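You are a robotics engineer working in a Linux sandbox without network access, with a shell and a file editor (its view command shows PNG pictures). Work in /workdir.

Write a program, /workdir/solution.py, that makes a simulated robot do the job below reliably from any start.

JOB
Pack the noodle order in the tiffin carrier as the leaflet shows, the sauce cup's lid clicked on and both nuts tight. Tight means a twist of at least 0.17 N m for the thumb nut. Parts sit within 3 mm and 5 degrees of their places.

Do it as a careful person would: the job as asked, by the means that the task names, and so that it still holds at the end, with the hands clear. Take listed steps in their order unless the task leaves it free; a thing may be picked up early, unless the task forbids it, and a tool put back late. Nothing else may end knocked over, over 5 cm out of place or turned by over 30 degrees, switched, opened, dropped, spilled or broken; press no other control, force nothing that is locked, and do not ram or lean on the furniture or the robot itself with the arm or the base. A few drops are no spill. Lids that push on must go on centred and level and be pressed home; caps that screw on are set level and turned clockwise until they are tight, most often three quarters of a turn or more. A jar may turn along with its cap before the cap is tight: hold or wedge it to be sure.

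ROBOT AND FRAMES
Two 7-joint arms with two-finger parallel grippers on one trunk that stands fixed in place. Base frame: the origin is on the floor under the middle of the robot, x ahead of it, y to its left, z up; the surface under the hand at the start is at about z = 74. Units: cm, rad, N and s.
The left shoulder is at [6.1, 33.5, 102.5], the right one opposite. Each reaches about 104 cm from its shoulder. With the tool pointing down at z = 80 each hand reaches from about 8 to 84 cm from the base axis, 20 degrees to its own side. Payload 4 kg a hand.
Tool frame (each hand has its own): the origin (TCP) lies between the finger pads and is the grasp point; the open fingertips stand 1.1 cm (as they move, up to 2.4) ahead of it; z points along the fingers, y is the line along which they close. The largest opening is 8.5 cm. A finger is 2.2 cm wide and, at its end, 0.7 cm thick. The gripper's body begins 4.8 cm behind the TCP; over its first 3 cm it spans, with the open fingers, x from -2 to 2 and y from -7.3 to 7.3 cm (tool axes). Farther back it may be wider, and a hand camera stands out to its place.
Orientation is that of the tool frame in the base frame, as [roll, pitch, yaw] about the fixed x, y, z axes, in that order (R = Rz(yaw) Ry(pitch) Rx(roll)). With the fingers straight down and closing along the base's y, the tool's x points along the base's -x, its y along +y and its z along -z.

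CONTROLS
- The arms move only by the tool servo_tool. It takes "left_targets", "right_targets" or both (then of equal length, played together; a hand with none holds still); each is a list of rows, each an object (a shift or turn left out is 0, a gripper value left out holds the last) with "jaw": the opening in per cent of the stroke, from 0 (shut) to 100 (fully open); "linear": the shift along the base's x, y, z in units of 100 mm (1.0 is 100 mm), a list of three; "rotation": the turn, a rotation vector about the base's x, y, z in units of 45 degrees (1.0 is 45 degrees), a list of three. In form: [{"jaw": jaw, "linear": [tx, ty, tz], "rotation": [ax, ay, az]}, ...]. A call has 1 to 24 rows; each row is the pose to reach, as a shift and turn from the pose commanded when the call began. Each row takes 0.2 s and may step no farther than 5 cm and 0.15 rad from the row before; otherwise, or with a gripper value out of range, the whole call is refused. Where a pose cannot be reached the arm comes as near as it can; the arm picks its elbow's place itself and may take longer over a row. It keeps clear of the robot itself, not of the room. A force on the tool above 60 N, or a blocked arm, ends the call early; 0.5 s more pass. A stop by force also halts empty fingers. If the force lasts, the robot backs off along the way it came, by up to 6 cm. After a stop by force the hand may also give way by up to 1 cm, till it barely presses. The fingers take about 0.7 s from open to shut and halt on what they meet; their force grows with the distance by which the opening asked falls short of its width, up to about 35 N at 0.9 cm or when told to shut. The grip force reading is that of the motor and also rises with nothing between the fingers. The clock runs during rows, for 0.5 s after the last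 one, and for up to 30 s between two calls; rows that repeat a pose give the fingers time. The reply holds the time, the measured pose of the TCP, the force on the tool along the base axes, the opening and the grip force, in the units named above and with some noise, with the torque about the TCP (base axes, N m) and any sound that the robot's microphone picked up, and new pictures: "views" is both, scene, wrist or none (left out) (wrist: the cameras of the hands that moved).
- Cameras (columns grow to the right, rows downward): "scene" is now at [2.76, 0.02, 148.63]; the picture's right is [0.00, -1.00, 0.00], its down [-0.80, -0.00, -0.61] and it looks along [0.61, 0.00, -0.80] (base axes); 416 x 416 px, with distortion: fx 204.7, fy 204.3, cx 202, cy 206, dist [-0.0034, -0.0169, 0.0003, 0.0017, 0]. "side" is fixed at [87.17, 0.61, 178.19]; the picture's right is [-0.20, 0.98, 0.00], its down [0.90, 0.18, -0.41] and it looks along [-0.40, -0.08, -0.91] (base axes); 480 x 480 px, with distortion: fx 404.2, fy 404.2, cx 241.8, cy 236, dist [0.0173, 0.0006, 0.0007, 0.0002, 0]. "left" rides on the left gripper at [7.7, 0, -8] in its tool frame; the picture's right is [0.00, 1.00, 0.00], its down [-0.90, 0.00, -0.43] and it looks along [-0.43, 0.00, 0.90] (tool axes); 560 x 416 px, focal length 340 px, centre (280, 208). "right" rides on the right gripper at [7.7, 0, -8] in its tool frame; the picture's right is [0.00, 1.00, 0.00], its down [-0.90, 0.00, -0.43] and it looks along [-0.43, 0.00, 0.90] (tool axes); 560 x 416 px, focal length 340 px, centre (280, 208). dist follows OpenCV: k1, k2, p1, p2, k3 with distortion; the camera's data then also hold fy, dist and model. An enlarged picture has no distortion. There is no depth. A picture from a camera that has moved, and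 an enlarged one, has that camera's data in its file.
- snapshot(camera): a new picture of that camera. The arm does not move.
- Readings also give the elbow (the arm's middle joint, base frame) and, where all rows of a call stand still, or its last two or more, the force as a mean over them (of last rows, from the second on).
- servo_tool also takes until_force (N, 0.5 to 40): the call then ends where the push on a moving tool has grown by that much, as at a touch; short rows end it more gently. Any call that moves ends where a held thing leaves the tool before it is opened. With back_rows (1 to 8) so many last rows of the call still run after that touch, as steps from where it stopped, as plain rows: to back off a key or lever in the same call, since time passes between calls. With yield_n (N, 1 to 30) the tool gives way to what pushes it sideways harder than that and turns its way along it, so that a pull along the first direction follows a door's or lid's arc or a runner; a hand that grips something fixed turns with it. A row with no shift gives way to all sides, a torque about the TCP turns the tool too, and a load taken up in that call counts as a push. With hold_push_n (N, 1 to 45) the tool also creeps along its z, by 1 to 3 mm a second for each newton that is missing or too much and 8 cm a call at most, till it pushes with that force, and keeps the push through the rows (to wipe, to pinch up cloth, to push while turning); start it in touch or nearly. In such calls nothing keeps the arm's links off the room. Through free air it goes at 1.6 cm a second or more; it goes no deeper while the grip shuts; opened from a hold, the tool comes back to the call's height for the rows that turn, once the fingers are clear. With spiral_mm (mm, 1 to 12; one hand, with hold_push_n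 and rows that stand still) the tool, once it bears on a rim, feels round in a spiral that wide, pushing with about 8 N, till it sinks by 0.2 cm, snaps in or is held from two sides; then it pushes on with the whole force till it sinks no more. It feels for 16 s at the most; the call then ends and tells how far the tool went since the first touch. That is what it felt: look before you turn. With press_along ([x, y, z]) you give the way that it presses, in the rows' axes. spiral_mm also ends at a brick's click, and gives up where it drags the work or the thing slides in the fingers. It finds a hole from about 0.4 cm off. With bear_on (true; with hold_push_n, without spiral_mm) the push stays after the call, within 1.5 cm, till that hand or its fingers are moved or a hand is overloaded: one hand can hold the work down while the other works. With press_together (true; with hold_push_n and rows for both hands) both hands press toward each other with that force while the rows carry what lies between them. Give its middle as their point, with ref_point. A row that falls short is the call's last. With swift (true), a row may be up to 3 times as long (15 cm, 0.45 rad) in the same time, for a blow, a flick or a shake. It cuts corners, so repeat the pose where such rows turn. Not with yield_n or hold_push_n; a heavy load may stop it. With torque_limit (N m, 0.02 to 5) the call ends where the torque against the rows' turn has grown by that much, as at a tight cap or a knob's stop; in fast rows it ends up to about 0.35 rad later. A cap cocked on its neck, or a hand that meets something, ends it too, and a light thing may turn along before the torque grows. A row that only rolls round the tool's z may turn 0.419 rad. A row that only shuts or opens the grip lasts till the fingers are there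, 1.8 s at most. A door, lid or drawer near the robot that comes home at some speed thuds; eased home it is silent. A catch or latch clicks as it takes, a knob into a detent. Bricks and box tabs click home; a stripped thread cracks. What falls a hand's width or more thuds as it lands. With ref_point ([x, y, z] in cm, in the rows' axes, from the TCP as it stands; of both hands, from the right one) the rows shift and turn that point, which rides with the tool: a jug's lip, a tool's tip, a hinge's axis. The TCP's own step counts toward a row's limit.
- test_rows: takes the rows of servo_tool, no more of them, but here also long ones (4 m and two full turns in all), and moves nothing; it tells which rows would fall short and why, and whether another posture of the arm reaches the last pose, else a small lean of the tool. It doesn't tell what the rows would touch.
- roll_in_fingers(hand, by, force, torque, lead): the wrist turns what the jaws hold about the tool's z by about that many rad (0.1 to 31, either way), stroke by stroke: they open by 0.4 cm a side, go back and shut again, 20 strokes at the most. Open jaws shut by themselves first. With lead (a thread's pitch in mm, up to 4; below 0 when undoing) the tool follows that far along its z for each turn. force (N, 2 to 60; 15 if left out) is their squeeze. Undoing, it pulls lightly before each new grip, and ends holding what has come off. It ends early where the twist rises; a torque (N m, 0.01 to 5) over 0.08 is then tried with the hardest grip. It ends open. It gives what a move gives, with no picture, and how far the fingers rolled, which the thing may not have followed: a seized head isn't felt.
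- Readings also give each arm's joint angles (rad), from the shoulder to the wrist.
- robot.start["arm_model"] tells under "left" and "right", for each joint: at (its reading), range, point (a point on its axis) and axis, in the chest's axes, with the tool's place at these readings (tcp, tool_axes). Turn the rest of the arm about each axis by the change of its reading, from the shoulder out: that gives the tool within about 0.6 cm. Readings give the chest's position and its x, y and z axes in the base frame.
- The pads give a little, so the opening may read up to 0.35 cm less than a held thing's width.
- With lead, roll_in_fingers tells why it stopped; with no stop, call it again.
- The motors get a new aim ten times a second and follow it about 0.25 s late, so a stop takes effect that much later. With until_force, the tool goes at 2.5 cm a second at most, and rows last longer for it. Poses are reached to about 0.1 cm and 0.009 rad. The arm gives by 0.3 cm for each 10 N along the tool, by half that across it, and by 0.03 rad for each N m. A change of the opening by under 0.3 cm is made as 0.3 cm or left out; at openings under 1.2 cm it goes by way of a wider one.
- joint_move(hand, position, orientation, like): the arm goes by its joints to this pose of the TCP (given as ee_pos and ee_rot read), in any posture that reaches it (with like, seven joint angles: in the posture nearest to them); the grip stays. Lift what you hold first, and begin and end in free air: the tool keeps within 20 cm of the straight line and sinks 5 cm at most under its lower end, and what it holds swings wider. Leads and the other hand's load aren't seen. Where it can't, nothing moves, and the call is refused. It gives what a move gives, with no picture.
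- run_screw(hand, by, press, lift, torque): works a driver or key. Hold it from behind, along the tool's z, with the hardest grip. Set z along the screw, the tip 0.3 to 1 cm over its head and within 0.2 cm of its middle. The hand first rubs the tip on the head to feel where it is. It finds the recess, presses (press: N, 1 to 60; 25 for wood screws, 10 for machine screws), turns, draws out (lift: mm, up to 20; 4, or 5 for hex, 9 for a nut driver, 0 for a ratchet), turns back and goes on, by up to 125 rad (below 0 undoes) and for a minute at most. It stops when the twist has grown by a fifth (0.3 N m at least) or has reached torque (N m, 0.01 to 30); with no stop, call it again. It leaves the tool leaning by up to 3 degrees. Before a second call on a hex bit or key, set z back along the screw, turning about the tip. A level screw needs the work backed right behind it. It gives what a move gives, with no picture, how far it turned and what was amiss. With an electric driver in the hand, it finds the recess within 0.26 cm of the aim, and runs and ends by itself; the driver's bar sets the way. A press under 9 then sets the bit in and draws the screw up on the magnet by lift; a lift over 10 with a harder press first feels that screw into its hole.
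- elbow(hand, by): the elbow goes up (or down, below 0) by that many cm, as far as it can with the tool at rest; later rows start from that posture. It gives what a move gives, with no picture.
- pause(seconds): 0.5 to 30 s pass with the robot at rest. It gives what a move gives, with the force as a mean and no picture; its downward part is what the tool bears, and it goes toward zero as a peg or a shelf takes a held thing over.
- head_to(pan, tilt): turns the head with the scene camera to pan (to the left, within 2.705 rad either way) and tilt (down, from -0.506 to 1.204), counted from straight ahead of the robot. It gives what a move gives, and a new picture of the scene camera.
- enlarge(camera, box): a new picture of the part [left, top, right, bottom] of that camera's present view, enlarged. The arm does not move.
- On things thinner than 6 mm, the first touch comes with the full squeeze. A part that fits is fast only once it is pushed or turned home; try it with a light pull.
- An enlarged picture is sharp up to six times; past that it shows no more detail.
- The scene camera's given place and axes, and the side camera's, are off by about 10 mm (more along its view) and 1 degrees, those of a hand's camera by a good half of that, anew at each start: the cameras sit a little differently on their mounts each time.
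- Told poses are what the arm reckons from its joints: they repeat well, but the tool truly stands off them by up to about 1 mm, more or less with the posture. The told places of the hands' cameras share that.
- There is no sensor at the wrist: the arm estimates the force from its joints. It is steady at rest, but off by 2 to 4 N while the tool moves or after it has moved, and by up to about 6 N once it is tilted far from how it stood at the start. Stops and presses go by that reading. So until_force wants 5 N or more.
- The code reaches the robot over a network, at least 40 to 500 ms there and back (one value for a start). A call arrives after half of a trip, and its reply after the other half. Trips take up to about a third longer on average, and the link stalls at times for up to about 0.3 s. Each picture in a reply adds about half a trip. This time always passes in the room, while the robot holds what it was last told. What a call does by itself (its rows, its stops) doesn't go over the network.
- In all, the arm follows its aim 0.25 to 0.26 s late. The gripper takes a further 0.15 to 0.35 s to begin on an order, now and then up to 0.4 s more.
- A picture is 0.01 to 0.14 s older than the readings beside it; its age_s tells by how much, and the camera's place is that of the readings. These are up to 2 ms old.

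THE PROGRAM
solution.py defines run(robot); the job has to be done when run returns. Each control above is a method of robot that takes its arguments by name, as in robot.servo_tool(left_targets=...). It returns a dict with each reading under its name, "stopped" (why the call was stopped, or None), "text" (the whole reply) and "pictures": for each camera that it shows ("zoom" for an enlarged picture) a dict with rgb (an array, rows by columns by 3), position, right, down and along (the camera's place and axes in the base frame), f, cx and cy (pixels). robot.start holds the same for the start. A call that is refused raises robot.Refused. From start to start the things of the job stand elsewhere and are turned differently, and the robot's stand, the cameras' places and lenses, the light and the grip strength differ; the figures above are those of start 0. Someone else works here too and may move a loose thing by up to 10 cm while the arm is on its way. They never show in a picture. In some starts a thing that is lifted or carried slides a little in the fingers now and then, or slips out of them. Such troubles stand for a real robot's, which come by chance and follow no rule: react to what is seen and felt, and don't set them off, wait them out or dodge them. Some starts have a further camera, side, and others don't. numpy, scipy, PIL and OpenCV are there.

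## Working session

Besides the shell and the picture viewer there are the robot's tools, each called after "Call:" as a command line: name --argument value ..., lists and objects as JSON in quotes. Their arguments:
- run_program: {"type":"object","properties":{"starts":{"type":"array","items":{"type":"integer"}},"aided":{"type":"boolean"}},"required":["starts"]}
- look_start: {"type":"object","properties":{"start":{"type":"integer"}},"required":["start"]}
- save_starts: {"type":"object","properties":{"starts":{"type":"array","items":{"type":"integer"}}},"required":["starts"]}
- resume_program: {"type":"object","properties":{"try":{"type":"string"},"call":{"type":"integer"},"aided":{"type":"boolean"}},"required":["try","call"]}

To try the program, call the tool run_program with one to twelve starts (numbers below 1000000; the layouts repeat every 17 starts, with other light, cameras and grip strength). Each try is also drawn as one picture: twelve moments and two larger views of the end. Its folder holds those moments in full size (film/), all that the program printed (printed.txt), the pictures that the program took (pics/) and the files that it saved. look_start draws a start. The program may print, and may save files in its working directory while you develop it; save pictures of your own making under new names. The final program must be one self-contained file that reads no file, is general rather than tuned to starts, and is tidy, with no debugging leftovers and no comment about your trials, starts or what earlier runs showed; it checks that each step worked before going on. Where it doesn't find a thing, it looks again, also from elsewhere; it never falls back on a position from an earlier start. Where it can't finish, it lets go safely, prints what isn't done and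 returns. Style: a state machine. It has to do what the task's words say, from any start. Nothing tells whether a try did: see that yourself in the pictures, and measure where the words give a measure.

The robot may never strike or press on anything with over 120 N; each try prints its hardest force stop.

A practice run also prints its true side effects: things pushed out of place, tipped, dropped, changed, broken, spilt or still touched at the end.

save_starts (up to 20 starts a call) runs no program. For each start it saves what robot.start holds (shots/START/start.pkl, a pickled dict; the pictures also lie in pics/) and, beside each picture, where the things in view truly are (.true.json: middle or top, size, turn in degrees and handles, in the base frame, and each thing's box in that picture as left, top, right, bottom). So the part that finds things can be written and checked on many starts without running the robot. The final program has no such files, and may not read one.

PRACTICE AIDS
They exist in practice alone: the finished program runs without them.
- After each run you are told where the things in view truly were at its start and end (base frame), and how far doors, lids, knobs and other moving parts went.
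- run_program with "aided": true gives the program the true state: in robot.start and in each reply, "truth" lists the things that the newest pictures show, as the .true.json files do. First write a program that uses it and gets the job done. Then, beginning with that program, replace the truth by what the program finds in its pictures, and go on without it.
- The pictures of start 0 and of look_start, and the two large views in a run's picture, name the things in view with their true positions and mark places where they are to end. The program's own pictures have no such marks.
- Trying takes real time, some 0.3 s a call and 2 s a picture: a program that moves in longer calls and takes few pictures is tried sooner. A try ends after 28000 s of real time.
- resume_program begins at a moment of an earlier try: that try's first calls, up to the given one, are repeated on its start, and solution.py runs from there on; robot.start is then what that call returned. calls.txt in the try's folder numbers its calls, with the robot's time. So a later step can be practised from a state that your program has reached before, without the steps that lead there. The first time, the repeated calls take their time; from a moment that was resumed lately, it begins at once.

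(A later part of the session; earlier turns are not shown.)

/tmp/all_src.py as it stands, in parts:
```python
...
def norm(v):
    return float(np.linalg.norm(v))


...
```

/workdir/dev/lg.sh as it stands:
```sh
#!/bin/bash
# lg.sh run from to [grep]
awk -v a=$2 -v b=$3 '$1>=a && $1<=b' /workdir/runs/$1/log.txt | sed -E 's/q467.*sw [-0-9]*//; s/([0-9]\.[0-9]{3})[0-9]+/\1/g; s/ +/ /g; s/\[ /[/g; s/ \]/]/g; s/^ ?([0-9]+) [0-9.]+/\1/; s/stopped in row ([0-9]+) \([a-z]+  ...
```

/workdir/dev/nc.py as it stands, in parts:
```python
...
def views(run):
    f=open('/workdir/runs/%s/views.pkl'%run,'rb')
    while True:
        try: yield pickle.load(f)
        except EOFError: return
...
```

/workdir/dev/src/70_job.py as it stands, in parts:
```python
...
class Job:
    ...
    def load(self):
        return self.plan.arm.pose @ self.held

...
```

```bash
cd /workdir/dev; grep -h FINAL ../runs/044*/log.txt | cut -c14-220; cat src/05_debug.py; sed -n 1,223p src/20_arm.py
```

```text
INAL skewer -0.2 -0.1 z75.5 | nest 0.0 0.0 z80.3 | cup 0.0 0.0 z85.1 | lid 0.0 0.0 z87.3 | lid 0.0 -0.1 z89.0 | handle -0.1 0.0 z89.9 | yaw 1 | nuts [92.0, 92.0] [2243, 2149]
INAL skewer -0.2 -0.2 z74.9 t140 | nest 0.0 -0.2 z80.3 | cup 0.1 -0.1 z85.1 | lid 0.1 -0.1 z87.3 | lid 0.1 0.0 z89.0 | handle 0.0 0.0 z89.9 | yaw 0 | nuts [92.0, 92.0] [2168, 2158]
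INAL skewer 0.0 -0.1 z75.5 | nest -0.2 -0.1 z80.3 | cup -0.2 -0.2 z85.1 | lid -0.2 -0.2 z87.3 | lid 0.1 -0.1 z89.0 | handle -0.1 0.0 z89.9 | yaw 0 | nuts [92.0, 92.0] [2314, 2167]
INAL skewer -0.1 0.1 z75.5 | nest 0.2 0.0 z80.3 | cup 0.3 0.1 z85.1 | lid 0.3 0.1 z87.2 | lid 0.1 0.1 z89.0 | handle 0.0 0.0 z89.9 | yaw 1 | nuts [92.0, 92.0] [2236, 2168]
INAL skewer 0.0 0.0 z75.5 | nest -0.2 0.0 z80.3 | cup 0.1 0.0 z85.1 | lid 0.1 0.0 z87.2 | lid 0.0 -0.2 z89.0 | handle -0.1 -0.1 z89.9 | yaw 0 | nuts [92.0, 92.0] [2208, 2185]
INAL skewer 0.1 -0.1 z75.5 | nest 0.1 0.0 z80.3 | cup 0.1 0.0 z85.1 | lid 0.1 -0.1 z87.3 | lid -0.1 -0.1 z89.0 | handle 0.0 -0.1 z89.9 | yaw -1 | nuts [92.0, 92.0] [2252, 2148]
INAL skewer 0.0 -0.2 z75.5 | nest 0.0 0.0 z80.3 | cup 0.1 0.0 z85.1 | lid 0.1 0.0 z87.3 | lid 0.0 -0.1 z89.0 | handle 0.1 -0.1 z89.9 | yaw 1 | nuts [92.0, 92.0] [2245, 2144]
INAL skewer 0.0 0.1 z75.5 | nest -0.1 0.0 z80.3 | cup 0.0 0.0 z85.1 | lid -0.1 0.1 z87.3 | lid 0.0 0.0 z89.0 | handle 0.0 0.0 z89.9 | yaw 1 | nuts [92.0, 92.0] [2146, 2153]
INAL skewer 0.1 -0.1 z75.5 | nest 0.1 0.1 z80.3 | cup 0.2 0.1 z85.1 | lid 0.1 0.0 z87.3 | lid 0.1 0.0 z89.0 | handle 0.0 0.0 z89.9 | yaw 1 | nuts [92.0, 92.0] [2257, 2160]
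INAL skewer 0.2 -0.1 z75.5 | nest 0.0 0.2 z80.3 | cup 0.0 0.0 z85.1 | lid 0.0 0.0 z87.3 | lid -0.1 -0.1 z88.9 t1 | handle -0.1 -0.1 z89.8 t1 | yaw 0 | nuts [92.1, 91.9] [1929, 2428]
import pickle, time as _time  #D
import numpy as _np  #D
_np.set_printoptions(precision=2, suppress=True, linewidth=170)  #D
_LOG = open('log.txt', 'w')  #D
_NOW = [0.0, 0]  #D
_T0 = _time.time()  #D
_TRUTH = {}  #D
def dbg(*a):  #D
    print('%4d %6.1f' % (_NOW[1], _NOW[0]), *a, *(['wall %d' % (_time.time() - _T0)] if a[0] == '==' else []), file=_LOG); _LOG.flush()  #D
def _note(name, r):  #D
    _NOW[1] += 1  #D
    _NOW[0] = r.get('time', _NOW[0])  #D
    if r.get('truth'): _TRUTH['now'] = r['truth']  #D
    return ' | '.join(l for l in r['text'].split('\n') if not (l.startswith(('time:', 'left_', 'right_', 'chest', 'head pan')) or 'joints allow' in l))  #D
_TAG = ['']  #D
def _keep(view, side, opening):  #D
    with open('views.pkl', 'ab') as f:  #D
        import cv2  #D
        pickle.dump(dict(call=_NOW[1], tag=_TAG[0], png=cv2.imencode('.png', view.rgb)[1], f=view.f, c=view.centre, side=side, opening=opening,  #D
                         tool=(view.tool.p, view.tool.R), mount=(view.mount.p, view.mount.R), truth=_TRUTH.get('now')), f)  #D
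_NAMES = {'frame': 'tiffin frame', 'skewer': 'meatball skewer', 'sauce cup': 'chilli sauce cup', 'handle': 'carrying handle', 'first nut': 'thumb nut', 'second nut': 'thumb nut'}  #D
def _truth(part, pose=None):  #D
    names, near = [_NAMES.get(part.name, part.name)], (pose or part.pose).p  #D
    for t in _TRUTH.get('now') or []:  #D
        if t['name'] in names and norm(vec(*t['centre']) - near) < 14: dbg('   TRUTH', t['name'], t['centre'], t['yaw'], t['tilt'], t['foot_top_z'])  #D
def _dump(J):  #D
    P = lambda q: q and (q.p.tolist(), q.R.tolist())  #D
    with open('states.pkl', 'ab') as f:  #D
        pickle.dump(dict(call=_NOW[1], time=_NOW[0], parts=[(P(p.pose), p.packed) for p in J.scene.parts], screwed=[n.screwed for n in J.scene.nuts], done=[s.done for s in J.steps],  #D
                         mounts=[P(a.mount) for a in J.arms], covered=J.scene.covered[ConvexHull(J.scene.covered).vertices].tolist() if len(J.scene.covered) else []), f)  #D
def _final(J):  #D
    r = J.arms[0].robot.snapshot(camera='scene'); _note('snapshot', r)  #D
    T = {t['name']: t for t in r.get('truth') or []}  #D
    if 'tiffin frame' not in T: return  #D
    f = T['tiffin frame']  #D
    rel = lambda n: '%s %.1f %.1f z%.1f' % (n.split()[-1], *(T[n]['centre'][i] - f['centre'][i] for i in (0, 1)), T[n]['foot_top_z'][0]) + (' t%d' % T[n]['tilt'] if T[n]['tilt'] else '') if n in T else '-'  #D
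    dbg('FINAL', ' | '.join(rel(n) for n in ('meatball skewer', 'noodle nest', 'chilli sauce cup', 'cup lid', 'tiffin lid', 'carrying handle')), '| yaw %d' % (((T['meatball skewer']['yaw'] - f['yaw'] + 90) % 180 - 90) if 'meatball skewer' in T else 99), '| nuts', [t['foot_top_z'][0] for t in r['truth'] if t['name'] == 'thumb nut'], [round(math.degrees(n.screwed)) for n in J.scene.nuts])  #D

# ---------------------------------------------------------------- the arms

WRIST = 30.95            # from the wrist's centre to the TCP
UPPER_ARM, FOREARM, REACH = 42.08, 31.43, 72.9
POSTURE = [-0.25, 0.1, 0.0, 1.7, 0.0, 1.35]       # joint angles at rest, with the elbow up
FAR_SIDE = -20           # how far a hand goes over to the other arm's side
CAMERA = Pose([7.69, 0, -8.0], np.array([[0, -0.9027, -0.4302], [1, 0, 0], [0, -0.4302, 0.9027]]))
PICTURE = (560, 416)
FOCAL = 340.1
FIELD = vec(*PICTURE) / 2 / FOCAL


class Arm:
    """One arm with its gripper and hand camera."""

    def __init__(self, robot, side):
        self.robot, self.side = robot, side
        self.sign = 1 if side == 'left' else -1
        self.shoulder = vec(6.0, self.sign * 33.5, 102.5)
        self.mount, self.pad_jobs, self.calibrated = CAMERA, None, False
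        self.sounds = []
        self.read(robot.start)

    def read(self, reply):
        def get(name):
            return reply[self.side + '_' + name]
        self.pose = Pose(get('ee_pos'), Rotation.from_euler('xyz', get('ee_rot')).as_matrix())
        self.force = vec(*reply.get(self.side + '_mean force', get('wrist_force')))  #D
        self.torque = vec(*get('torque'))  #D
        self.opening, self.grip_force = get('opening'), get('gripper_force')
        self.joints = get('joint angles')
        self.elbow = vec(*get('elbow'))
        self.sounds += re.findall(r'heard: (.*)', reply['text'])

    def call(self, control, **arguments):
        try:
            reply = getattr(self.robot, control)(**arguments)
        except self.robot.Refused as refusal:
            dbg('REFUSED', control, refusal)  #D
            raise Setback('%s was refused: %s' % (control, refusal))
        _x = _note(control, reply)  #D
        self.read(reply)
        _y, _l = yaw_and_lean(self.pose)  #D
        dbg(self.side[0], control[:5], self.pose.p, 'yaw %.1f' % math.degrees(_y), 'lean', np.degrees(_l[:2]), 'F', self.force, 'Tz %.2f' % self.torque[2], 'op', self.opening, reply[self.side + '_gripper_force'], 'q467 %.2f %.2f %.2f q123 %.1f %.1f %.1f sw %.0f' % (self.joints[3], self.joints[5], self.joints[6], *self.joints[:3], math.degrees(self.swivel())), _x.replace('the force on the tool changed by as much as was asked; the commanded pose now lies on the row\'s line, as far along as the tool got', 'TOUCH'))  #D
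        return reply

    # ---- what the arm can reach

    def wrist_of(self, pose):
        return pose.p - WRIST * pose.R[:, 2] - self.shoulder

    def wound_yaw(self, pose):
        """The tool's yaw, counted in the one turn that the last joint covers."""
        azimuth = bearing(self.wrist_of(pose))
        return azimuth + (yaw_and_lean(pose)[0] - azimuth) % TURN

    def stretch(self, pose):
        """How much farther the arm could reach at this pose."""
        distance = norm(self.wrist_of(pose))
        return min(REACH - distance, distance - 30)

    def spare(self, point):
        """How much farther the arm could reach with its TCP at this point and the fingers down."""
        return min(REACH - math.dist(point + WRIST * UP, self.shoulder), self.sign * point[1] - FAR_SIDE)

    def margin(self, pose):
        """Room left at this pose before a joint's end, in cm of reach (10 degrees count as 2 cm)."""
        wrist, spare = self.wrist_of(pose), self.stretch(pose)
        if spare < 0:
            return spare
        distance = norm(wrist)
        bend = math.acos((distance ** 2 + FOREARM ** 2 - UPPER_ARM ** 2) / (2 * distance * FOREARM))
        elevation = math.asin(wrist[2] / distance) - bend
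        forearm = heading(bearing(wrist)) * math.cos(elevation) + UP * math.sin(elevation)
        pitch_room = 2.0 - math.acos(float(forearm @ pose.R[:, 2]))
        roll_room = math.pi - 0.25 - abs(self.wound_yaw(pose) - bearing(wrist) - math.pi)
        return min(spare, 11.5 * pitch_room, 11.5 * roll_room)

    def swivel(self):
        """How far the elbow has swung aside from straight up."""
        axis = unit(self.wrist_of(self.pose))
        elbow = self.elbow - self.shoulder
        top = unit(UP - axis * axis[2])
        return math.atan2(elbow @ np.cross(axis, top), elbow @ top)

    def raise_elbow(self):
        axis = unit(self.wrist_of(self.pose))
        elbow = self.elbow - self.shoulder
        radius = norm(elbow - axis * (elbow @ axis))
        sunk = radius * (1 - math.cos(self.swivel()))
        if sunk > 1.5:
            self.call('elbow', hand=self.side, by=sunk)

    def untangle(self):
        """Where the upper arm has got into a twist, brings it back to the usual posture."""
        if max(abs(self.joints[0]), abs(self.joints[2])) > 1.7:
            self.call('joint_move', hand=self.side, position=list(self.pose.p), like=POSTURE + [self.joints[6]],
                      orientation=list(Rotation.from_matrix(self.pose.R).as_euler('xyz')))

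    # ---- moves

    def yaw_now(self):
        guess = bearing(self.wrist_of(self.pose)) + math.pi - self.sign * self.joints[6]
        return guess + wrap(yaw_and_lean(self.pose)[0] - guess)

    def row(self, pose, opening=None):
        row = {'linear': list((pose.p - self.pose.p) / 10),
               'rotation': list(rotvec_of(pose.R @ self.pose.R.T) / (math.pi / 4))}
        return row if opening is None else dict(row, jaw=min(100.0, max(0.0, 100 * opening / STROKE)))

    def servo(self, rows, **options):
        """One call of these rows. Gives why it was stopped, if it was."""
        return self.call('servo_tool', **{self.side + '_targets': rows}, **options)['stopped'] or ''

    def play(self, poses, jaw=None, **options):
        stopped = self.servo([self.row(poses[0], jaw)] + [self.row(pose) for pose in poses[1:]], **options)
        if 'left the tool' in stopped:
            raise Setback('a part slipped out of the %s hand' % self.side)
        return stopped

    def path(self, goals, step=4.0, turn=0.135, unwind=None):
        """Rows along straight lines through the goals; on the way to unwind, the last joint gets back in its range."""
        rows, p = [], self.pose.p
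        yaw, lean = self.yaw_now(), yaw_and_lean(self.pose)[1]
        for goal in goals:
            goal_yaw, goal_lean = yaw_and_lean(goal)
            goal_yaw = self.wound_yaw(goal) if goal is unwind else yaw + wrap(goal_yaw - yaw)
            angle = math.hypot(goal_yaw - yaw, norm(goal_lean - lean)) * 1.04
            count = math.ceil(max(norm(goal.p - p) / step, angle / turn))
            for share in np.arange(1, count + 1) / max(count, 1):
                rows.append(tool_pose(p + share * (goal.p - p), yaw + share * (goal_yaw - yaw),
                                      lean + share * (goal_lean - lean)))
            p, yaw, lean = goal.p, goal_yaw, goal_lean
        return rows + [goals[-1]]

    def follow(self, rows, jaw=None):
        """Goes through free air; a stop or a shortfall is a setback."""
        while rows:
            size = math.ceil(len(rows) / math.ceil(len(rows) / 24))
            batch, rows = rows[:size], rows[size:]
            stopped, jaw = self.play(batch, jaw), None
            if not stopped and not self.stands_at(batch[-1]):
                stopped = self.play(self.path(batch[-1:])[:24])
            if stopped:
                raise Bump('the %s arm was stopped: %s' % (self.side, stopped))
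            if not self.stands_at(batch[-1]):
                raise Setback('the %s arm fell short' % self.side)

    def move(self, *goals, step=2.0):
        self.follow(self.path(goals, step))

    def stands_at(self, goal):
        return norm(self.pose.p - goal.p) < 0.6 and norm(rotvec_of(self.pose.R @ goal.R.T)) < 0.04

    def lower(self, point, force=6, axis=UP, step=1.0):
        """Brings the TCP down the axis to the point, without turning, or to what it meets. Gives the way left."""
        left = float((self.pose.p - point) @ axis)
        for _ in range(4):
            heights = np.linspace(left, 0, min(22, math.ceil(abs(left) / step)) + 1)[1:]
            stopped = self.play([Pose(point + h * axis, self.pose.R) for h in (*heights, 0)], until_force=force)
            before, left = left, float((self.pose.p - point) @ axis)
            if not stopped or before - left < 0.25 or left < 0.1:
                break
        return left

    def grip(self, *openings, at=None):
        """Brings the fingers to one opening after another, where they are or at a pose close by."""
        for stages in (openings, openings[-1:]):
            if not self.servo([self.row(at or self.pose, opening) for opening in stages + stages[-1:] * 3]):
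                break

    def twist(self, angle, pitch, torque):
        """Screws down what it holds by one stroke and lets go. Gives the turn made and whether the torque was met."""
        before = self.yaw_now()
        reply = self.call('roll_in_fingers', hand=self.side, by=angle, force=40, lead=10 * pitch, torque=torque)
        firm = bool(re.search('stopped:.*(torque asked for|turns too hard)', reply['text']))
        if not firm and 'stopped:' in reply['text']:
            raise Setback('the %s hand could not finish its twist' % self.side)
        return before - self.yaw_now(), firm

    # ---- pictures

    def view_of(self, picture):
        view = View(picture, self.pose, self.mount)
        _keep(view, self.side, self.opening)  #D
        return view

    def snapshot(self):
        reply = self.robot.snapshot(camera=self.side)
        _note('snapshot', reply)  #D
        return self.view_of(reply['pictures'][self.side]).cover(finger_hull(self.opening), self.pose)

    def measure_pads(self):
        """Finds how the camera sits on the hand from pictures of the finger pads."""
        _TAG[0] = 'pads'  #D
        self.grip(0)
        shut = self.enlarge(vec(280, 297), 180)
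        self.grip(STROKE)
        opened = [self.enlarge(vec(column, 326), 220) for column in (130, 430)]
        self.mount, self.pad_jobs, share = mount_from_pads(shut, opened)
        dbg('   pads %.2f' % share)  #D
        _TAG[0] = 'survey'  #D

    def pixels(self, points):
        q = (self.pose @ self.mount).inv()(points)
        return vec(*PICTURE) / 2 + FOCAL * q[..., :2] / np.maximum(q[..., 2:], 0.1)

    def enlarge(self, centre, width):
        width = min(max(width, PICTURE[0] / 6), PICTURE[0])
        half = vec(*PICTURE) * width / PICTURE[0] / 2
        centre = np.clip(centre, half, vec(*PICTURE) - half)
        reply = self.robot.enlarge(camera=self.side, box=[int(round(v)) for v in (*(centre - half), *(centre + half))])
        _note('enlarge', reply)  #D
        return self.view_of(reply['pictures']['zoom'])

    def zoom(self, points, border=8):
        """An enlarged picture that just holds these points."""
        pixels = np.clip(self.pixels(points), 0, PICTURE)
        low, high = pixels.min(0) - border, pixels.max(0) + border
        view = self.enlarge((low + high) / 2, max((high - low) * vec(1, PICTURE[0] / PICTURE[1])))
        return view.cover(finger_hull(self.opening), self.pose)
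```

```bash
cd /workdir/dev; cat > dr2.py <<'E'
import pickle,glob,sys,re,numpy as np
run='/workdir/runs/'+sys.argv[1]
f=open(run+'/views.pkl','rb'); last=None
while True:
    try: d=pickle.load(f)
    except EOFError: break
    T={t['name']:t for t in d['truth'] or []}
    if all(n in T for n in ('chilli sauce cup','tiffin frame')) and T['chilli sauce cup']['centre'][2]>84:
        row=[np.round(np.array(T[n]['centre'][:2])-T['tiffin frame']['centre'][:2],1).tolist() if n in T else None for n in ('noodle nest','chilli sauce cup','red tin','yellow tin')]+[T['tiffin frame']['centre'][:2],T['tiffin frame']['yaw']]
        if row!=last: print(d['call'],d['tag'],row)
        last=row
E
./py dr2.py 044_start102; echo; ./py dr2.py 044_start91; grep -h "ERROR" ../runs/044_start102/log.txt | cut -c1-150
```

```text
239 SET_IN sauce cup [[0.0, 0.0], [0.1, -0.1], [0.0, -0.1], [0.0, 0.0], [57.8, 3.2], 104.0]
246 CHECK sauce cup [[0.0, 0.0], [0.0, 0.0], [0.0, -0.1], [0.0, 0.0], [57.8, 3.2], 104.0]
271 CHECK cup lid [[0.0, 0.1], [0.0, 0.1], [0.0, -0.1], [0.0, 0.0], [57.8, 3.2], 104.0]
282 CHECK cup lid [[0.0, 0.1], [0.0, -0.1], [0.0, -0.1], [0.0, 0.0], [57.8, 3.2], 104.0]
393 THREAD handle [[0.0, 0.1], [0.0, -0.1], [0.0, 0.0], [0.0, 0.0], [57.8, 3.2], 104.0]
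441 CHECK second nut [[0.0, 0.0], [0.0, -0.1], [0.0, -0.1], [0.0, 0.0], [57.8, 3.2], 104.0]
463 TIGHTEN first nut [[0.0, 0.1], [0.0, -0.1], [0.0, -0.1], [0.0, 0.0], [57.8, 3.2], 104.0]
468 TIGHTEN first nut [[0.0, 0.0], [0.0, -0.1], [0.0, -0.1], [0.0, 0.0], [57.8, 3.2], 104.0]
473 TIGHTEN first nut [[0.0, 0.1], [0.0, -0.1], [0.0, -0.1], [0.0, 0.0], [57.8, 3.2], 104.0]
493 TIGHTEN first nut [[0.0, 0.1], [0.0, -0.1], [0.0, 0.0], [0.0, 0.0], [57.8, 3.2], 104.0]
584 TIGHTEN second nut [[0.1, 0.1], [0.0, -0.1], [0.1, 0.0], [0.0, 0.0], [57.8, 3.2], 104.0]
609 TIGHTEN second nut [[0.1, 0.1], [0.1, -0.1], [0.1, 0.0], [0.0, 0.0], [57.8, 3.2], 104.0]
624 TIGHTEN second nut [[0.1, 0.1], [0.0, -0.1], [0.1, 0.0], [0.0, 0.0], [57.8, 3.2], 104.0]
629 TIGHTEN second nut [[0.1, 0.1], [0.1, -0.1], [0.1, 0.0], [0.0, 0.0], [57.8, 3.2], 104.0]
634 TIGHTEN second nut [[0.1, 0.1], [0.1, -0.1], [0.1, -0.1], [0.0, 0.0], [57.8, 3.2], 104.0]
659 TIGHTEN second nut [[0.1, 0.0], [0.1, -0.1], [0.1, -0.1], [0.1, 0.0], [57.8, 3.2], 104.0]
664 TIGHTEN second nut [[0.1, 0.1], [0.1, -0.1], [0.1, 0.0], [0.1, 0.0], [57.8, 3.1], 104.0]
729 TIGHTEN first nut [[0.1, 0.1], [0.1, 0.0], [0.1, 0.0], [0.1, 0.1], [57.8, 3.1], 103.0]
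740 TIGHTEN second nut [[0.1, 0.1], [0.0, 0.0], [0.1, 0.0], [0.0, 0.1], [57.8, 3.1], 104.0]
754 TIGHTEN second nut [[-0.1, 0.0], [-0.1, -0.1], [0.1, 0.0], [0.0, 0.1], [57.8, 3.1], 104.0]
759 TIGHTEN second nut [[-0.2, -0.1], [-0.2, -0.3], [0.1, -0.1], [0.1, 0.0], [57.8, 3.1], 103.0]
785 TIGHTEN first nut [[-0.2, -0.1], [-0.2, -0.3], [0.1, 0.0], [0.0, 0.0], [57.8, 3.1], 103.0]

188 SET_IN sauce cup [[0.2, 0.0], [0.1, 0.0], [0.0, 0.0], [0.1, 0.0], [59.2, -2.6], -119.0]
222 CHECK cup lid [[0.2, 0.0], [0.1, 0.1], [0.0, 0.0], [0.1, 0.0], [59.2, -2.6], -119.0]
299 CHECK first nut [[0.2, 0.0], [0.2, 0.1], [0.0, 0.0], [0.1, 0.0], [59.2, -2.6], -119.0]
328 CHECK second nut [[0.2, -0.1], [0.1, 0.1], [0.0, 0.0], [0.1, -0.1], [59.2, -2.6], -119.0]
355 TIGHTEN first nut [[0.2, -0.1], [0.2, 0.1], [0.0, 0.0], [0.1, 0.0], [59.2, -2.6], -119.0]
360 TIGHTEN first nut [[0.2, 0.0], [0.2, 0.1], [0.0, 0.0], [0.1, 0.0], [59.2, -2.6], -119.0]
380 TIGHTEN first nut [[0.2, -0.1], [0.2, 0.0], [0.0, -0.1], [0.1, -0.1], [59.2, -2.5], -119.0]
400 TIGHTEN first nut [[0.2, -0.1], [0.2, 0.0], [0.0, 0.0], [0.1, -0.1], [59.2, -2.5], -119.0]
415 TIGHTEN first nut [[0.2, 0.0], [0.2, 0.1], [0.0, 0.0], [0.1, 0.0], [59.2, -2.5], -119.0]
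486 TIGHTEN second nut [[0.2, 0.0], [0.2, 0.1], [0.0, 0.0], [0.1, 0.0], [59.2, -2.5], -120.0]
491 TIGHTEN second nut [[0.2, -0.1], [0.2, 0.1], [0.0, 0.0], [0.1, 0.0], [59.2, -2.5], -120.0]
506 TIGHTEN second nut [[0.2, -0.1], [0.2, 0.0], [0.0, 0.0], [0.1, -0.1], [59.2, -2.5], -120.0]
601 TIGHTEN first nut [[0.2, -0.1], [0.2, 0.1], [0.0, 0.0], [0.1, 0.0], [59.2, -2.5], -120.0]
611 TIGHTEN first nut [[0.2, 0.0], [0.2, 0.1], [0.0, 0.0], [0.1, 0.0], [59.2, -2.5], -119.0]
622 TIGHTEN second nut [[0.2, 0.0], [0.3, 0.1], [0.0, 0.0], [0.1, 0.0], [59.2, -2.5], -119.0]
641 TIGHTEN second nut [[0.2, 0.0], [0.2, 0.1], [0.0, 0.0], [0.1, 0.0], [59.2, -2.5], -120.0]
652 TIGHTEN first nut [[0.2, 0.0], [0.3, 0.1], [0.0, 0.0], [0.1, 0.0], [59.2, -2.5], -120.0]
  94  192.3    ERROR green tin <-0.04 -0.07 0.07 yaw 0.5 tilt 0.1> base <57.80 3.19 74.00 yaw -75.8 tilt 0.0>
 114  224.0    ERROR skewer <-0.04 -0.01 -0.00 yaw 0.1 tilt 0.0> base <57.88 3.18 74.90 yaw 104.7 tilt 0.1>
 139  264.2    ERROR yellow tin <0.05 0.00 -0.06 yaw -0.1 tilt 0.2> base <57.81 3.15 74.00 yaw -75.7 tilt 0.0>
 178  329.3    ERROR noodle nest <-0.02 -0.05 0.00 yaw -0.0 tilt 0.0> base <57.81 3.18 79.57 yaw 103.7 tilt 0.2>
 207  373.4    ERROR red tin <0.03 0.03 -0.04 yaw -0.3 tilt 0.1> base <57.80 3.19 74.00 yaw -75.7 tilt 0.0>
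 246  440.8    ERROR sauce cup <0.03 -0.04 -0.07 yaw -0.0 tilt 0.0> base <57.83 3.16 84.39 yaw -75.7 tilt 0.1>
 265  469.2    ERROR cup lid <0.01 -0.07 -0.02 yaw 0.0 tilt 0.0> base <57.78 3.18 85.06 yaw -136.5 tilt 0.0>
 271  477.6    ERROR cup lid <0.09 -0.14 0.02 yaw -0.0 tilt 0.0> base <57.86 3.13 84.39 yaw -76.0 tilt 0.1>
 282  492.9    ERROR cup lid <0.05 0.01 0.02 yaw 0.0 tilt 0.0> base <57.86 3.15 84.39 yaw -76.1 tilt 0.1>
 300  517.0    ERROR tiffin lid <-0.03 0.05 -0.01 yaw 0.0 tilt 0.0> base <57.84 3.16 84.39 yaw -76.1 tilt 0.1>
 404  672.5    ERROR handle <0.05 -0.00 -0.16 yaw -0.4 tilt 0.4> base <57.77 3.22 74.00 yaw -75.3 tilt 0.0>
 423  704.9    ERROR first nut <0.14 -0.03 -0.15 yaw -0.0 tilt 0.1> base <57.79 3.13 74.00 yaw -76.0 tilt 0.0>
 441  729.1    ERROR second nut <0.07 0.04 -0.13 yaw 0.1 tilt 0.3> base <57.89 3.19 74.00 yaw -76.3 tilt 0.0>
```

```bash
cd /workdir/dev; L=1 W=250 ./lg.sh 044_start102 728 790 | grep -v "TRUTH thumb" | head -90
```

```text
728 l roll_ [56.26 9.73 94.85] yaw 131.5 lean [0.05 -0.23] F [-1.82 -0.25 0.66] Tz 0.05 op 3.6 0.1 fingers rolled: 0.297 | strokes: 2 | stopped: the twist at the wrist rose to the torque asked for
728 screwed 2239 1 92.010
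730 l [56.24 9.71 94.81] yaw 150.0 lean [0.08 -0.05] F [-0.4 -0.5 2.3] Tz 0.13 op 3.32 0.1 
731 match 0.88 <56.22 9.78 91.98 yaw -75.8 tilt 0.0> moved [0. 0.05 -0.03] [0. -0. -0.]
732 l [56.24 9.75 94.83] yaw 149.6 lean [-0.04 -0.24] F [1.7 -2.21 2.07] Tz 0.19 op 2.4 25.9 
733 l roll_ [56.28 9.7 94.87] yaw 125.0 lean [-0.05 0.07] F [-1.39 0.02 1.35] Tz 0.16 op 3.6 0.0 fingers rolled: 0.384 | strokes: 2 | stopped: the twist at the wrist rose to the torque asked for
733 screwed 2263 2 91.981
734 l [56.25 9.72 97.4] yaw 125.0 lean [0.02 -0.03] F [-2.4 -0.3 1.] Tz 0.18 op 3.6 0.0 
735 r [59.55 -4.1 97.52] yaw 104.2 lean [27.53 7.06] F [0.3 1.6 -2.9] Tz -0.01 op 3.28 0.0 
736 r [39.96 -42.01 106.01] yaw 104.3 lean [0.29 0.04] F [0.4 0.6 -0.7] Tz -0.08 op 3.28 0.1 
736 TRUTH tiffin frame [57.8, 3.1, 83.6] 104.0 0 [74.0, 93.3]
736 == TIGHTEN second nut
737 l [40.02 41.97 105.96] yaw 125.0 lean [-0.15 0.01] F [-0.3 -2. 0.7] Tz 0.12 op 3.6 0.1 
738 r [50.2 -21.87 101.32] yaw -162.3 lean [0.09 0.03] F [-1.4 1.1 -0.3] Tz 0.26 op 8.53 0.1 
739 r [59.48 -3.45 97.03] yaw -75.6 lean [-0.02 0.09] F [1.4 2.1 -0.1] Tz -0.05 op 8.53 0.0 
740 match 0.69 <57.79 3.09 74.00 yaw -76.2 tilt 0.0> moved [-0.1 -0.1 -0.] [0. 0. -0.42]
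740 match 0.68 <57.79 3.09 74.00 yaw -76.3 tilt 0.0> moved [-0.1 -0.1 0.] [0. 0. -0.44]
740 TRUTH tiffin frame [57.8, 3.1, 83.6] 104.0 0 [74.0, 93.3]
742 r [59.49 -3.51 97.21] yaw -121.6 lean [0.21 0.12] F [1.4 1.3 -1.6] Tz 0.11 op 3.32 0.0 
743 match 0.90 <59.41 -3.49 92.00 yaw -76.2 tilt 0.0> moved [0. 0.03 -0.05] [-0. -0. -0.]
744 l [56.09 10.27 98.01] yaw -76.0 lean [-27.86 -6.93] F [-1.9 0.4 0.4] Tz 0.32 op 3.32 0.1 
745 match 0.82 <56.24 9.67 91.98 yaw 0.0 tilt 0.0> moved [0.07 -0.05 0.] [0. -0. 0.]
746 l [56.09 10.17 98.] yaw -76.5 lean [-27.91 -6.71] F [-2.6 -0.4 0.8] Tz 0.42 op 3.32 0.0 
747 l [56.07 10.17 94.96] yaw -76.5 lean [-27.91 -6.71] F [-1. 1.5 2.3] Tz 0.14 op 3.32 0.1 
748 r [59.37 -3.49 94.76] yaw -121.5 lean [0.11 0.18] F [0.5 3.6 -0.5] Tz 0.03 op 3.32 0.0 
750 r [59.43 -3.5 94.87] yaw -30.2 lean [0.49 -0.02] F [0.3 2.5 -0.6] Tz 0.06 op 3.32 0.0 
751 match 0.80 <59.41 -3.48 92.02 yaw -76.2 tilt 0.0> moved [0. 0.01 0.01] [0. 0. 0.]
752 r [59.44 -3.5 94.9] yaw -30.3 lean [-0.03 -0.12] F [0.18 2.97 -0.82] Tz 0.08 op 2.36 24.1 
753 r roll_ [59.4 -3.5 94.87] yaw -118.9 lean [-0.37 0.16] F [-0.59 1.73 0.65] Tz 0.08 op 3.64 0.1 fingers rolled: 1.553 | strokes: 2
753 screwed 2131 0 92.017
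755 r [59.44 -3.46 94.81] yaw -29.9 lean [0.08 0.09] F [-1. 2.3 -1.] Tz -0.03 op 3.32 0.0 
756 match 0.74 <59.41 -3.47 92.02 yaw -76.2 tilt 0.0> moved [0. 0.01 0.] [0. 0. -0.]
756 match 0.74 <59.41 -3.47 92.02 yaw -76.2 tilt 0.0> moved [0. 0.01 0.] [0. 0. -0.]
757 r [59.35 -3.43 94.8] yaw -29.9 lean [0.04 0.24] F [-0.94 2.64 -1.37] Tz 0.02 op 2.4 23.9 
758 r roll_ [59.34 -3.46 94.76] yaw -46.7 lean [-0.06 0.07] F [0.38 0.75 -0.04] Tz 0.03 op 3.6 0.0 fingers rolled: 0.82 | strokes: 2 | stopped: the twist at the wrist rose to the torque asked for
758 screwed 2148 1 92.021
760 r [59.47 -3.48 94.84] yaw -29.5 lean [-0.02 0.01] F [0.3 1.1 0.4] Tz 0.10 op 3.32 0.1 
761 match 0.81 <59.41 -3.55 91.97 yaw -76.2 tilt 0.0> moved [0. -0.08 -0.05] [-0. 0. -0.]
762 r [59.37 -3.55 94.79] yaw -30.1 lean [0.08 -0.05] F [0.38 1.23 0.06] Tz 0.12 op 2.4 24.6 
763 r roll_ [59.37 -3.55 94.77] yaw -48.7 lean [0.19 0.04] F [-0.4 1.72 -0.44] Tz -0.05 op 3.6 0.1 fingers rolled: 0.297 | strokes: 2 | stopped: the twist at the wrist rose to the torque asked for
763 screwed 2167 2 91.967
764 r [59.38 -3.55 97.3] yaw -48.7 lean [0.19 0.04] F [-1.1 1.6 -0.8] Tz 0.00 op 3.6 0.1 
765 l [56.07 10.18 97.52] yaw -76.5 lean [-27.89 -6.78] F [-2.5 0.9 1.7] Tz 0.33 op 3.32 0.1 
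766 l [40.01 42.04 105.95] yaw -76.3 lean [-0.06 0.02] F [-1.1 -1.4 1.5] Tz 0.16 op 3.32 0.1 
766 TRUTH tiffin frame [57.8, 3.1, 83.6] 103.0 0 [74.0, 93.3]
766 == TIGHTEN first nut
767 r [39.95 -41.97 105.97] yaw -48.6 lean [0.23 0.08] F [0.2 2.3 0.6] Tz 0.17 op 3.6 0.0 
768 l [48.4 25.11 101.33] yaw -169.9 lean [0.2 0.04] F [-1.5 0. 2.1] Tz 0.08 op 8.53 0.1 
769 l [56.19 9.75 97.08] yaw 103.6 lean [0.09 0.35] F [-1.2 -0.3 1.1] Tz 0.14 op 8.53 0.0 
770 match 0.64 <57.80 3.08 74.00 yaw -77.1 tilt 0.0> moved [0.01 0.03 -0.] [0. -0. -0.84]
770 match 0.64 <57.80 3.08 74.00 yaw -77.1 tilt 0.0> moved [0.01 0.03 0.] [-0. 0. -0.84]
770 TRUTH tiffin frame [57.8, 3.1, 83.6] 103.0 0 [74.0, 93.3]
772 l [56.33 9.69 97.16] yaw 58.1 lean [-0.29 0.07] F [-2.6 -0.4 0.8] Tz 0.21 op 3.32 0.1 
773 match 0.87 <56.30 9.69 92.03 yaw -77.1 tilt 0.0> moved [0.01 -0.03 0.04] [0. -0. 0.]
774 r [50.05 -22.38 101.86] yaw -156.5 lean [14.33 3.89] F [-0.7 2.2 0.] Tz 0.13 op 3.32 0.0 
775 r [59.41 -4.13 97.98] yaw 102.9 lean [27.72 6.24] F [-0.4 2.6 1.3] Tz 0.03 op 3.32 0.0 
776 match 0.82 <59.36 -3.51 91.97 yaw 0.0 tilt 0.0> moved [0.03 0.06 0.] [-0. -0. 0.]
777 r [59.53 -4.02 97.99] yaw 102.9 lean [27.74 6.18] F [-1.6 1.3 1.1] Tz -0.08 op 3.32 0.0 
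778 r [59.45 -4.05 94.99] yaw 103.0 lean [27.71 6.3] F [0.4 2. 0.4] Tz 0.17 op 3.32 0.2 
779 l [56.3 9.7 94.84] yaw 58.2 lean [-0.23 0.18] F [-0.9 -1.1 2.7] Tz 0.17 op 3.32 0.0 
781 l [56.26 9.68 94.79] yaw 149.2 lean [-0.09 -0.08] F [-1.8 -0.4 2.5] Tz 0.20 op 3.32 0.0 
782 match 0.79 <56.29 9.72 92.02 yaw -77.1 tilt 0.0> moved [-0.01 0.03 -0.01] [-0. -0. -0.]
783 l [56.32 9.66 94.91] yaw 149.7 lean [0.38 -0.09] F [0.23 -0.23 1.39] Tz 0.22 op 2.4 25.7 
784 l roll_ [56.36 9.68 94.9] yaw 124.4 lean [0.32 0.25] F [-1.96 -0.41 1.55] Tz 0.02 op 3.6 0.0 fingers rolled: 0.384 | strokes: 2 | stopped: the twist at the wrist rose to the torque asked for
784 screwed 2289 1 92.018
786 l [56.28 9.73 94.85] yaw 149.6 lean [0.14 0.05] F [-0.8 -1.5 1.8] Tz 0.08 op 3.32 0.1 
787 match 0.84 <56.31 9.75 92.01 yaw -77.1 tilt 0.0> moved [0.02 0.03 -0.01] [-0. -0. 0.]
788 l [56.26 9.77 94.83] yaw 149.6 lean [-0.36 0.01] F [-1.74 -1.17 2.71] Tz 0.08 op 2.4 24.6 
789 l roll_ [56.25 9.78 94.83] yaw 124.2 lean [-0.21 -0.1] F [-0.79 -0.11 1.6] Tz -0.03 op 3.6 0.0 fingers rolled: 0.384 | strokes: 2 | stopped: the twist at the wrist rose to the torque asked for
789 screwed 2314 2 92.009
790 l [56.23 9.82 97.35] yaw 124.1 lean [-0.13 -0.12] F [-2.1 -0.5 1.6] Tz 0.24 op 3.6 0.1 
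```

```bash
cd /workdir/dev; for s in 100 101 99 96 91; do echo "-- $s"; grep -A2 -B3 "ERROR skewer" ../runs/044_start$s/log.txt | grep "ERROR\|TRUTH" | cut -c1-140; done; cat > dr3.py <<'E'
import pickle,glob,sys,re,numpy as np
for run in sorted(glob.glob('/workdir/runs/'+sys.argv[1]+'*')):
    f=open(run+'/views.pkl','rb'); rows=[]
    while True:
        try: d=pickle.load(f)
        except EOFError: break
        T={t['name']:t for t in d['truth'] or []}
        n='meatball skewer'
        if n in T and 'green tin' in T and np.linalg.norm(np.array(T[n]['centre'][:2])-T['green tin']['centre'][:2])<2:
            rows.append((d['call'],d['tag'],np.array(T[n]['centre'][:2])-T['green tin']['centre'][:2],T[n]['tilt'],T[n]['centre'][2]))
    rows=[r for r in rows if r[4]<77.2]
    print(run[-9:],' '.join('%d:%s t%d'%(r[0],np.round(r[2],1),r[3]) for r in (rows[0],rows[len(rows)//6],rows[len(rows)//3],rows[-1])), 'mean',np.round(np.mean([r[2] for r in rows],0),2))
E
./py dr3.py 044
```

```text
-- 100
 113  252.9    TRUTH meatball skewer [57.6, -1.7, 76.8] 89.0 0 [75.5, 78.1]
 113  252.9    ERROR skewer <-0.01 0.08 0.00 yaw 0.5 tilt 0.0> base <57.82 -1.79 74.82 yaw 88.5 tilt 0.5>
 113  252.9    TRUTH green tin [57.8, -1.7, 77.4] 89.0 0 [74.8, 80.0]
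-- 101
 114  241.2    TRUTH meatball skewer [62.8, 5.5, 76.7] -91.0 140 [74.9, 78.6]
 114  241.2    ERROR skewer <-0.07 0.12 -0.00 yaw -0.5 tilt 0.0> base <62.93 5.52 74.93 yaw 89.1 tilt 0.3>
 114  241.2    TRUTH green tin [62.9, 5.6, 77.4] -91.0 0 [74.8, 80.0]
-- 99
  96  185.6    TRUTH meatball skewer [61.5, -7.3, 76.8] -99.0 0 [75.5, 78.1]
  96  185.6    ERROR skewer <-0.22 0.06 -0.00 yaw 0.9 tilt 0.0> base <61.43 -7.44 74.78 yaw 80.1 tilt 0.2>
  96  185.6    TRUTH green tin [61.4, -7.5, 77.4] 81.0 0 [74.8, 80.0]
 111  209.9    TRUTH meatball skewer [61.6, -7.6, 76.8] -100.0 0 [75.5, 78.1]
 111  209.9    ERROR skewer <0.01 0.16 -0.00 yaw 0.0 tilt 0.0> base <61.41 -7.44 74.78 yaw 80.1 tilt 0.2>
 111  209.9    TRUTH green tin [61.4, -7.5, 77.4] 81.0 0 [74.8, 80.0]
-- 96
 140  293.2    TRUTH meatball skewer [57.6, -1.1, 76.8] 90.0 0 [75.5, 78.1]
 140  293.2    ERROR skewer <0.11 -0.07 0.00 yaw 0.3 tilt 0.0> base <57.74 -1.01 74.80 yaw 89.9 tilt 0.2>
 140  293.2    TRUTH green tin [57.6, -1.0, 77.4] -90.0 0 [74.8, 80.0]
-- 91
  94  198.7    TRUTH meatball skewer [59.1, -2.6, 76.8] -118.0 0 [75.5, 78.1]
  94  198.7    ERROR skewer <-0.06 -0.03 0.00 yaw 0.2 tilt 0.0> base <59.11 -2.62 74.80 yaw 60.8 tilt 0.2>
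  94  198.7    TRUTH green tin [59.1, -2.6, 77.4] -119.0 0 [74.8, 80.0]
_start100 113:[-0.2  0. ] t0 205:[-0.1  0. ] t0 310:[-0.2  0. ] t0 665:[-0.2  0. ] t0 mean [-0.18  0.  ]
_start101 114:[-0.1 -0.1] t140 225:[-0.1 -0.1] t140 355:[-0.1 -0.1] t140 775:[-0.2 -0.1] t140 mean [-0.1 -0.1]
_start102 114:[0. 0.] t0 229:[0. 0.] t0 369:[0. 0.] t0 787:[ 0.  -0.1] t0 mean [ 0.   -0.04]
4_start91 94:[0. 0.] t0 189:[0. 0.] t0 312:[0. 0.] t0 669:[0. 0.] t0 mean [-0.    0.01]
4_start94 118:[0. 0.] t0 211:[0. 0.] t0 329:[0. 0.] t0 684:[0. 0.] t0 mean [ 0.04 -0.01]
4_start95 171:[ 0.1 -0.1] t0 262:[ 0.1 -0.1] t0 367:[ 0.1 -0.1] t0 746:[ 0.1 -0.1] t0 mean [ 0.1 -0.1]
4_start96 140:[ 0.  -0.1] t0 228:[ 0.  -0.1] t0 332:[-0.1 -0.1] t0 687:[ 0.  -0.1] t0 mean [-0.03 -0.11]
4_start97 119:[0.1 0. ] t0 219:[0. 0.] t0 335:[0. 0.] t0 711:[0. 0.] t0 mean [ 0.   -0.01]
4_start98 148:[ 0.  -0.1] t0 253:[ 0.  -0.1] t0 369:[ 0.1 -0.1] t0 738:[ 0.1 -0.1] t0 mean [ 0.03 -0.1 ]
4_start99 96:[0.1 0.2] t0 215:[ 0.1 -0.1] t0 329:[ 0.1 -0.1] t0 701:[ 0.1 -0.1] t0 mean [ 0.12 -0.08]
```

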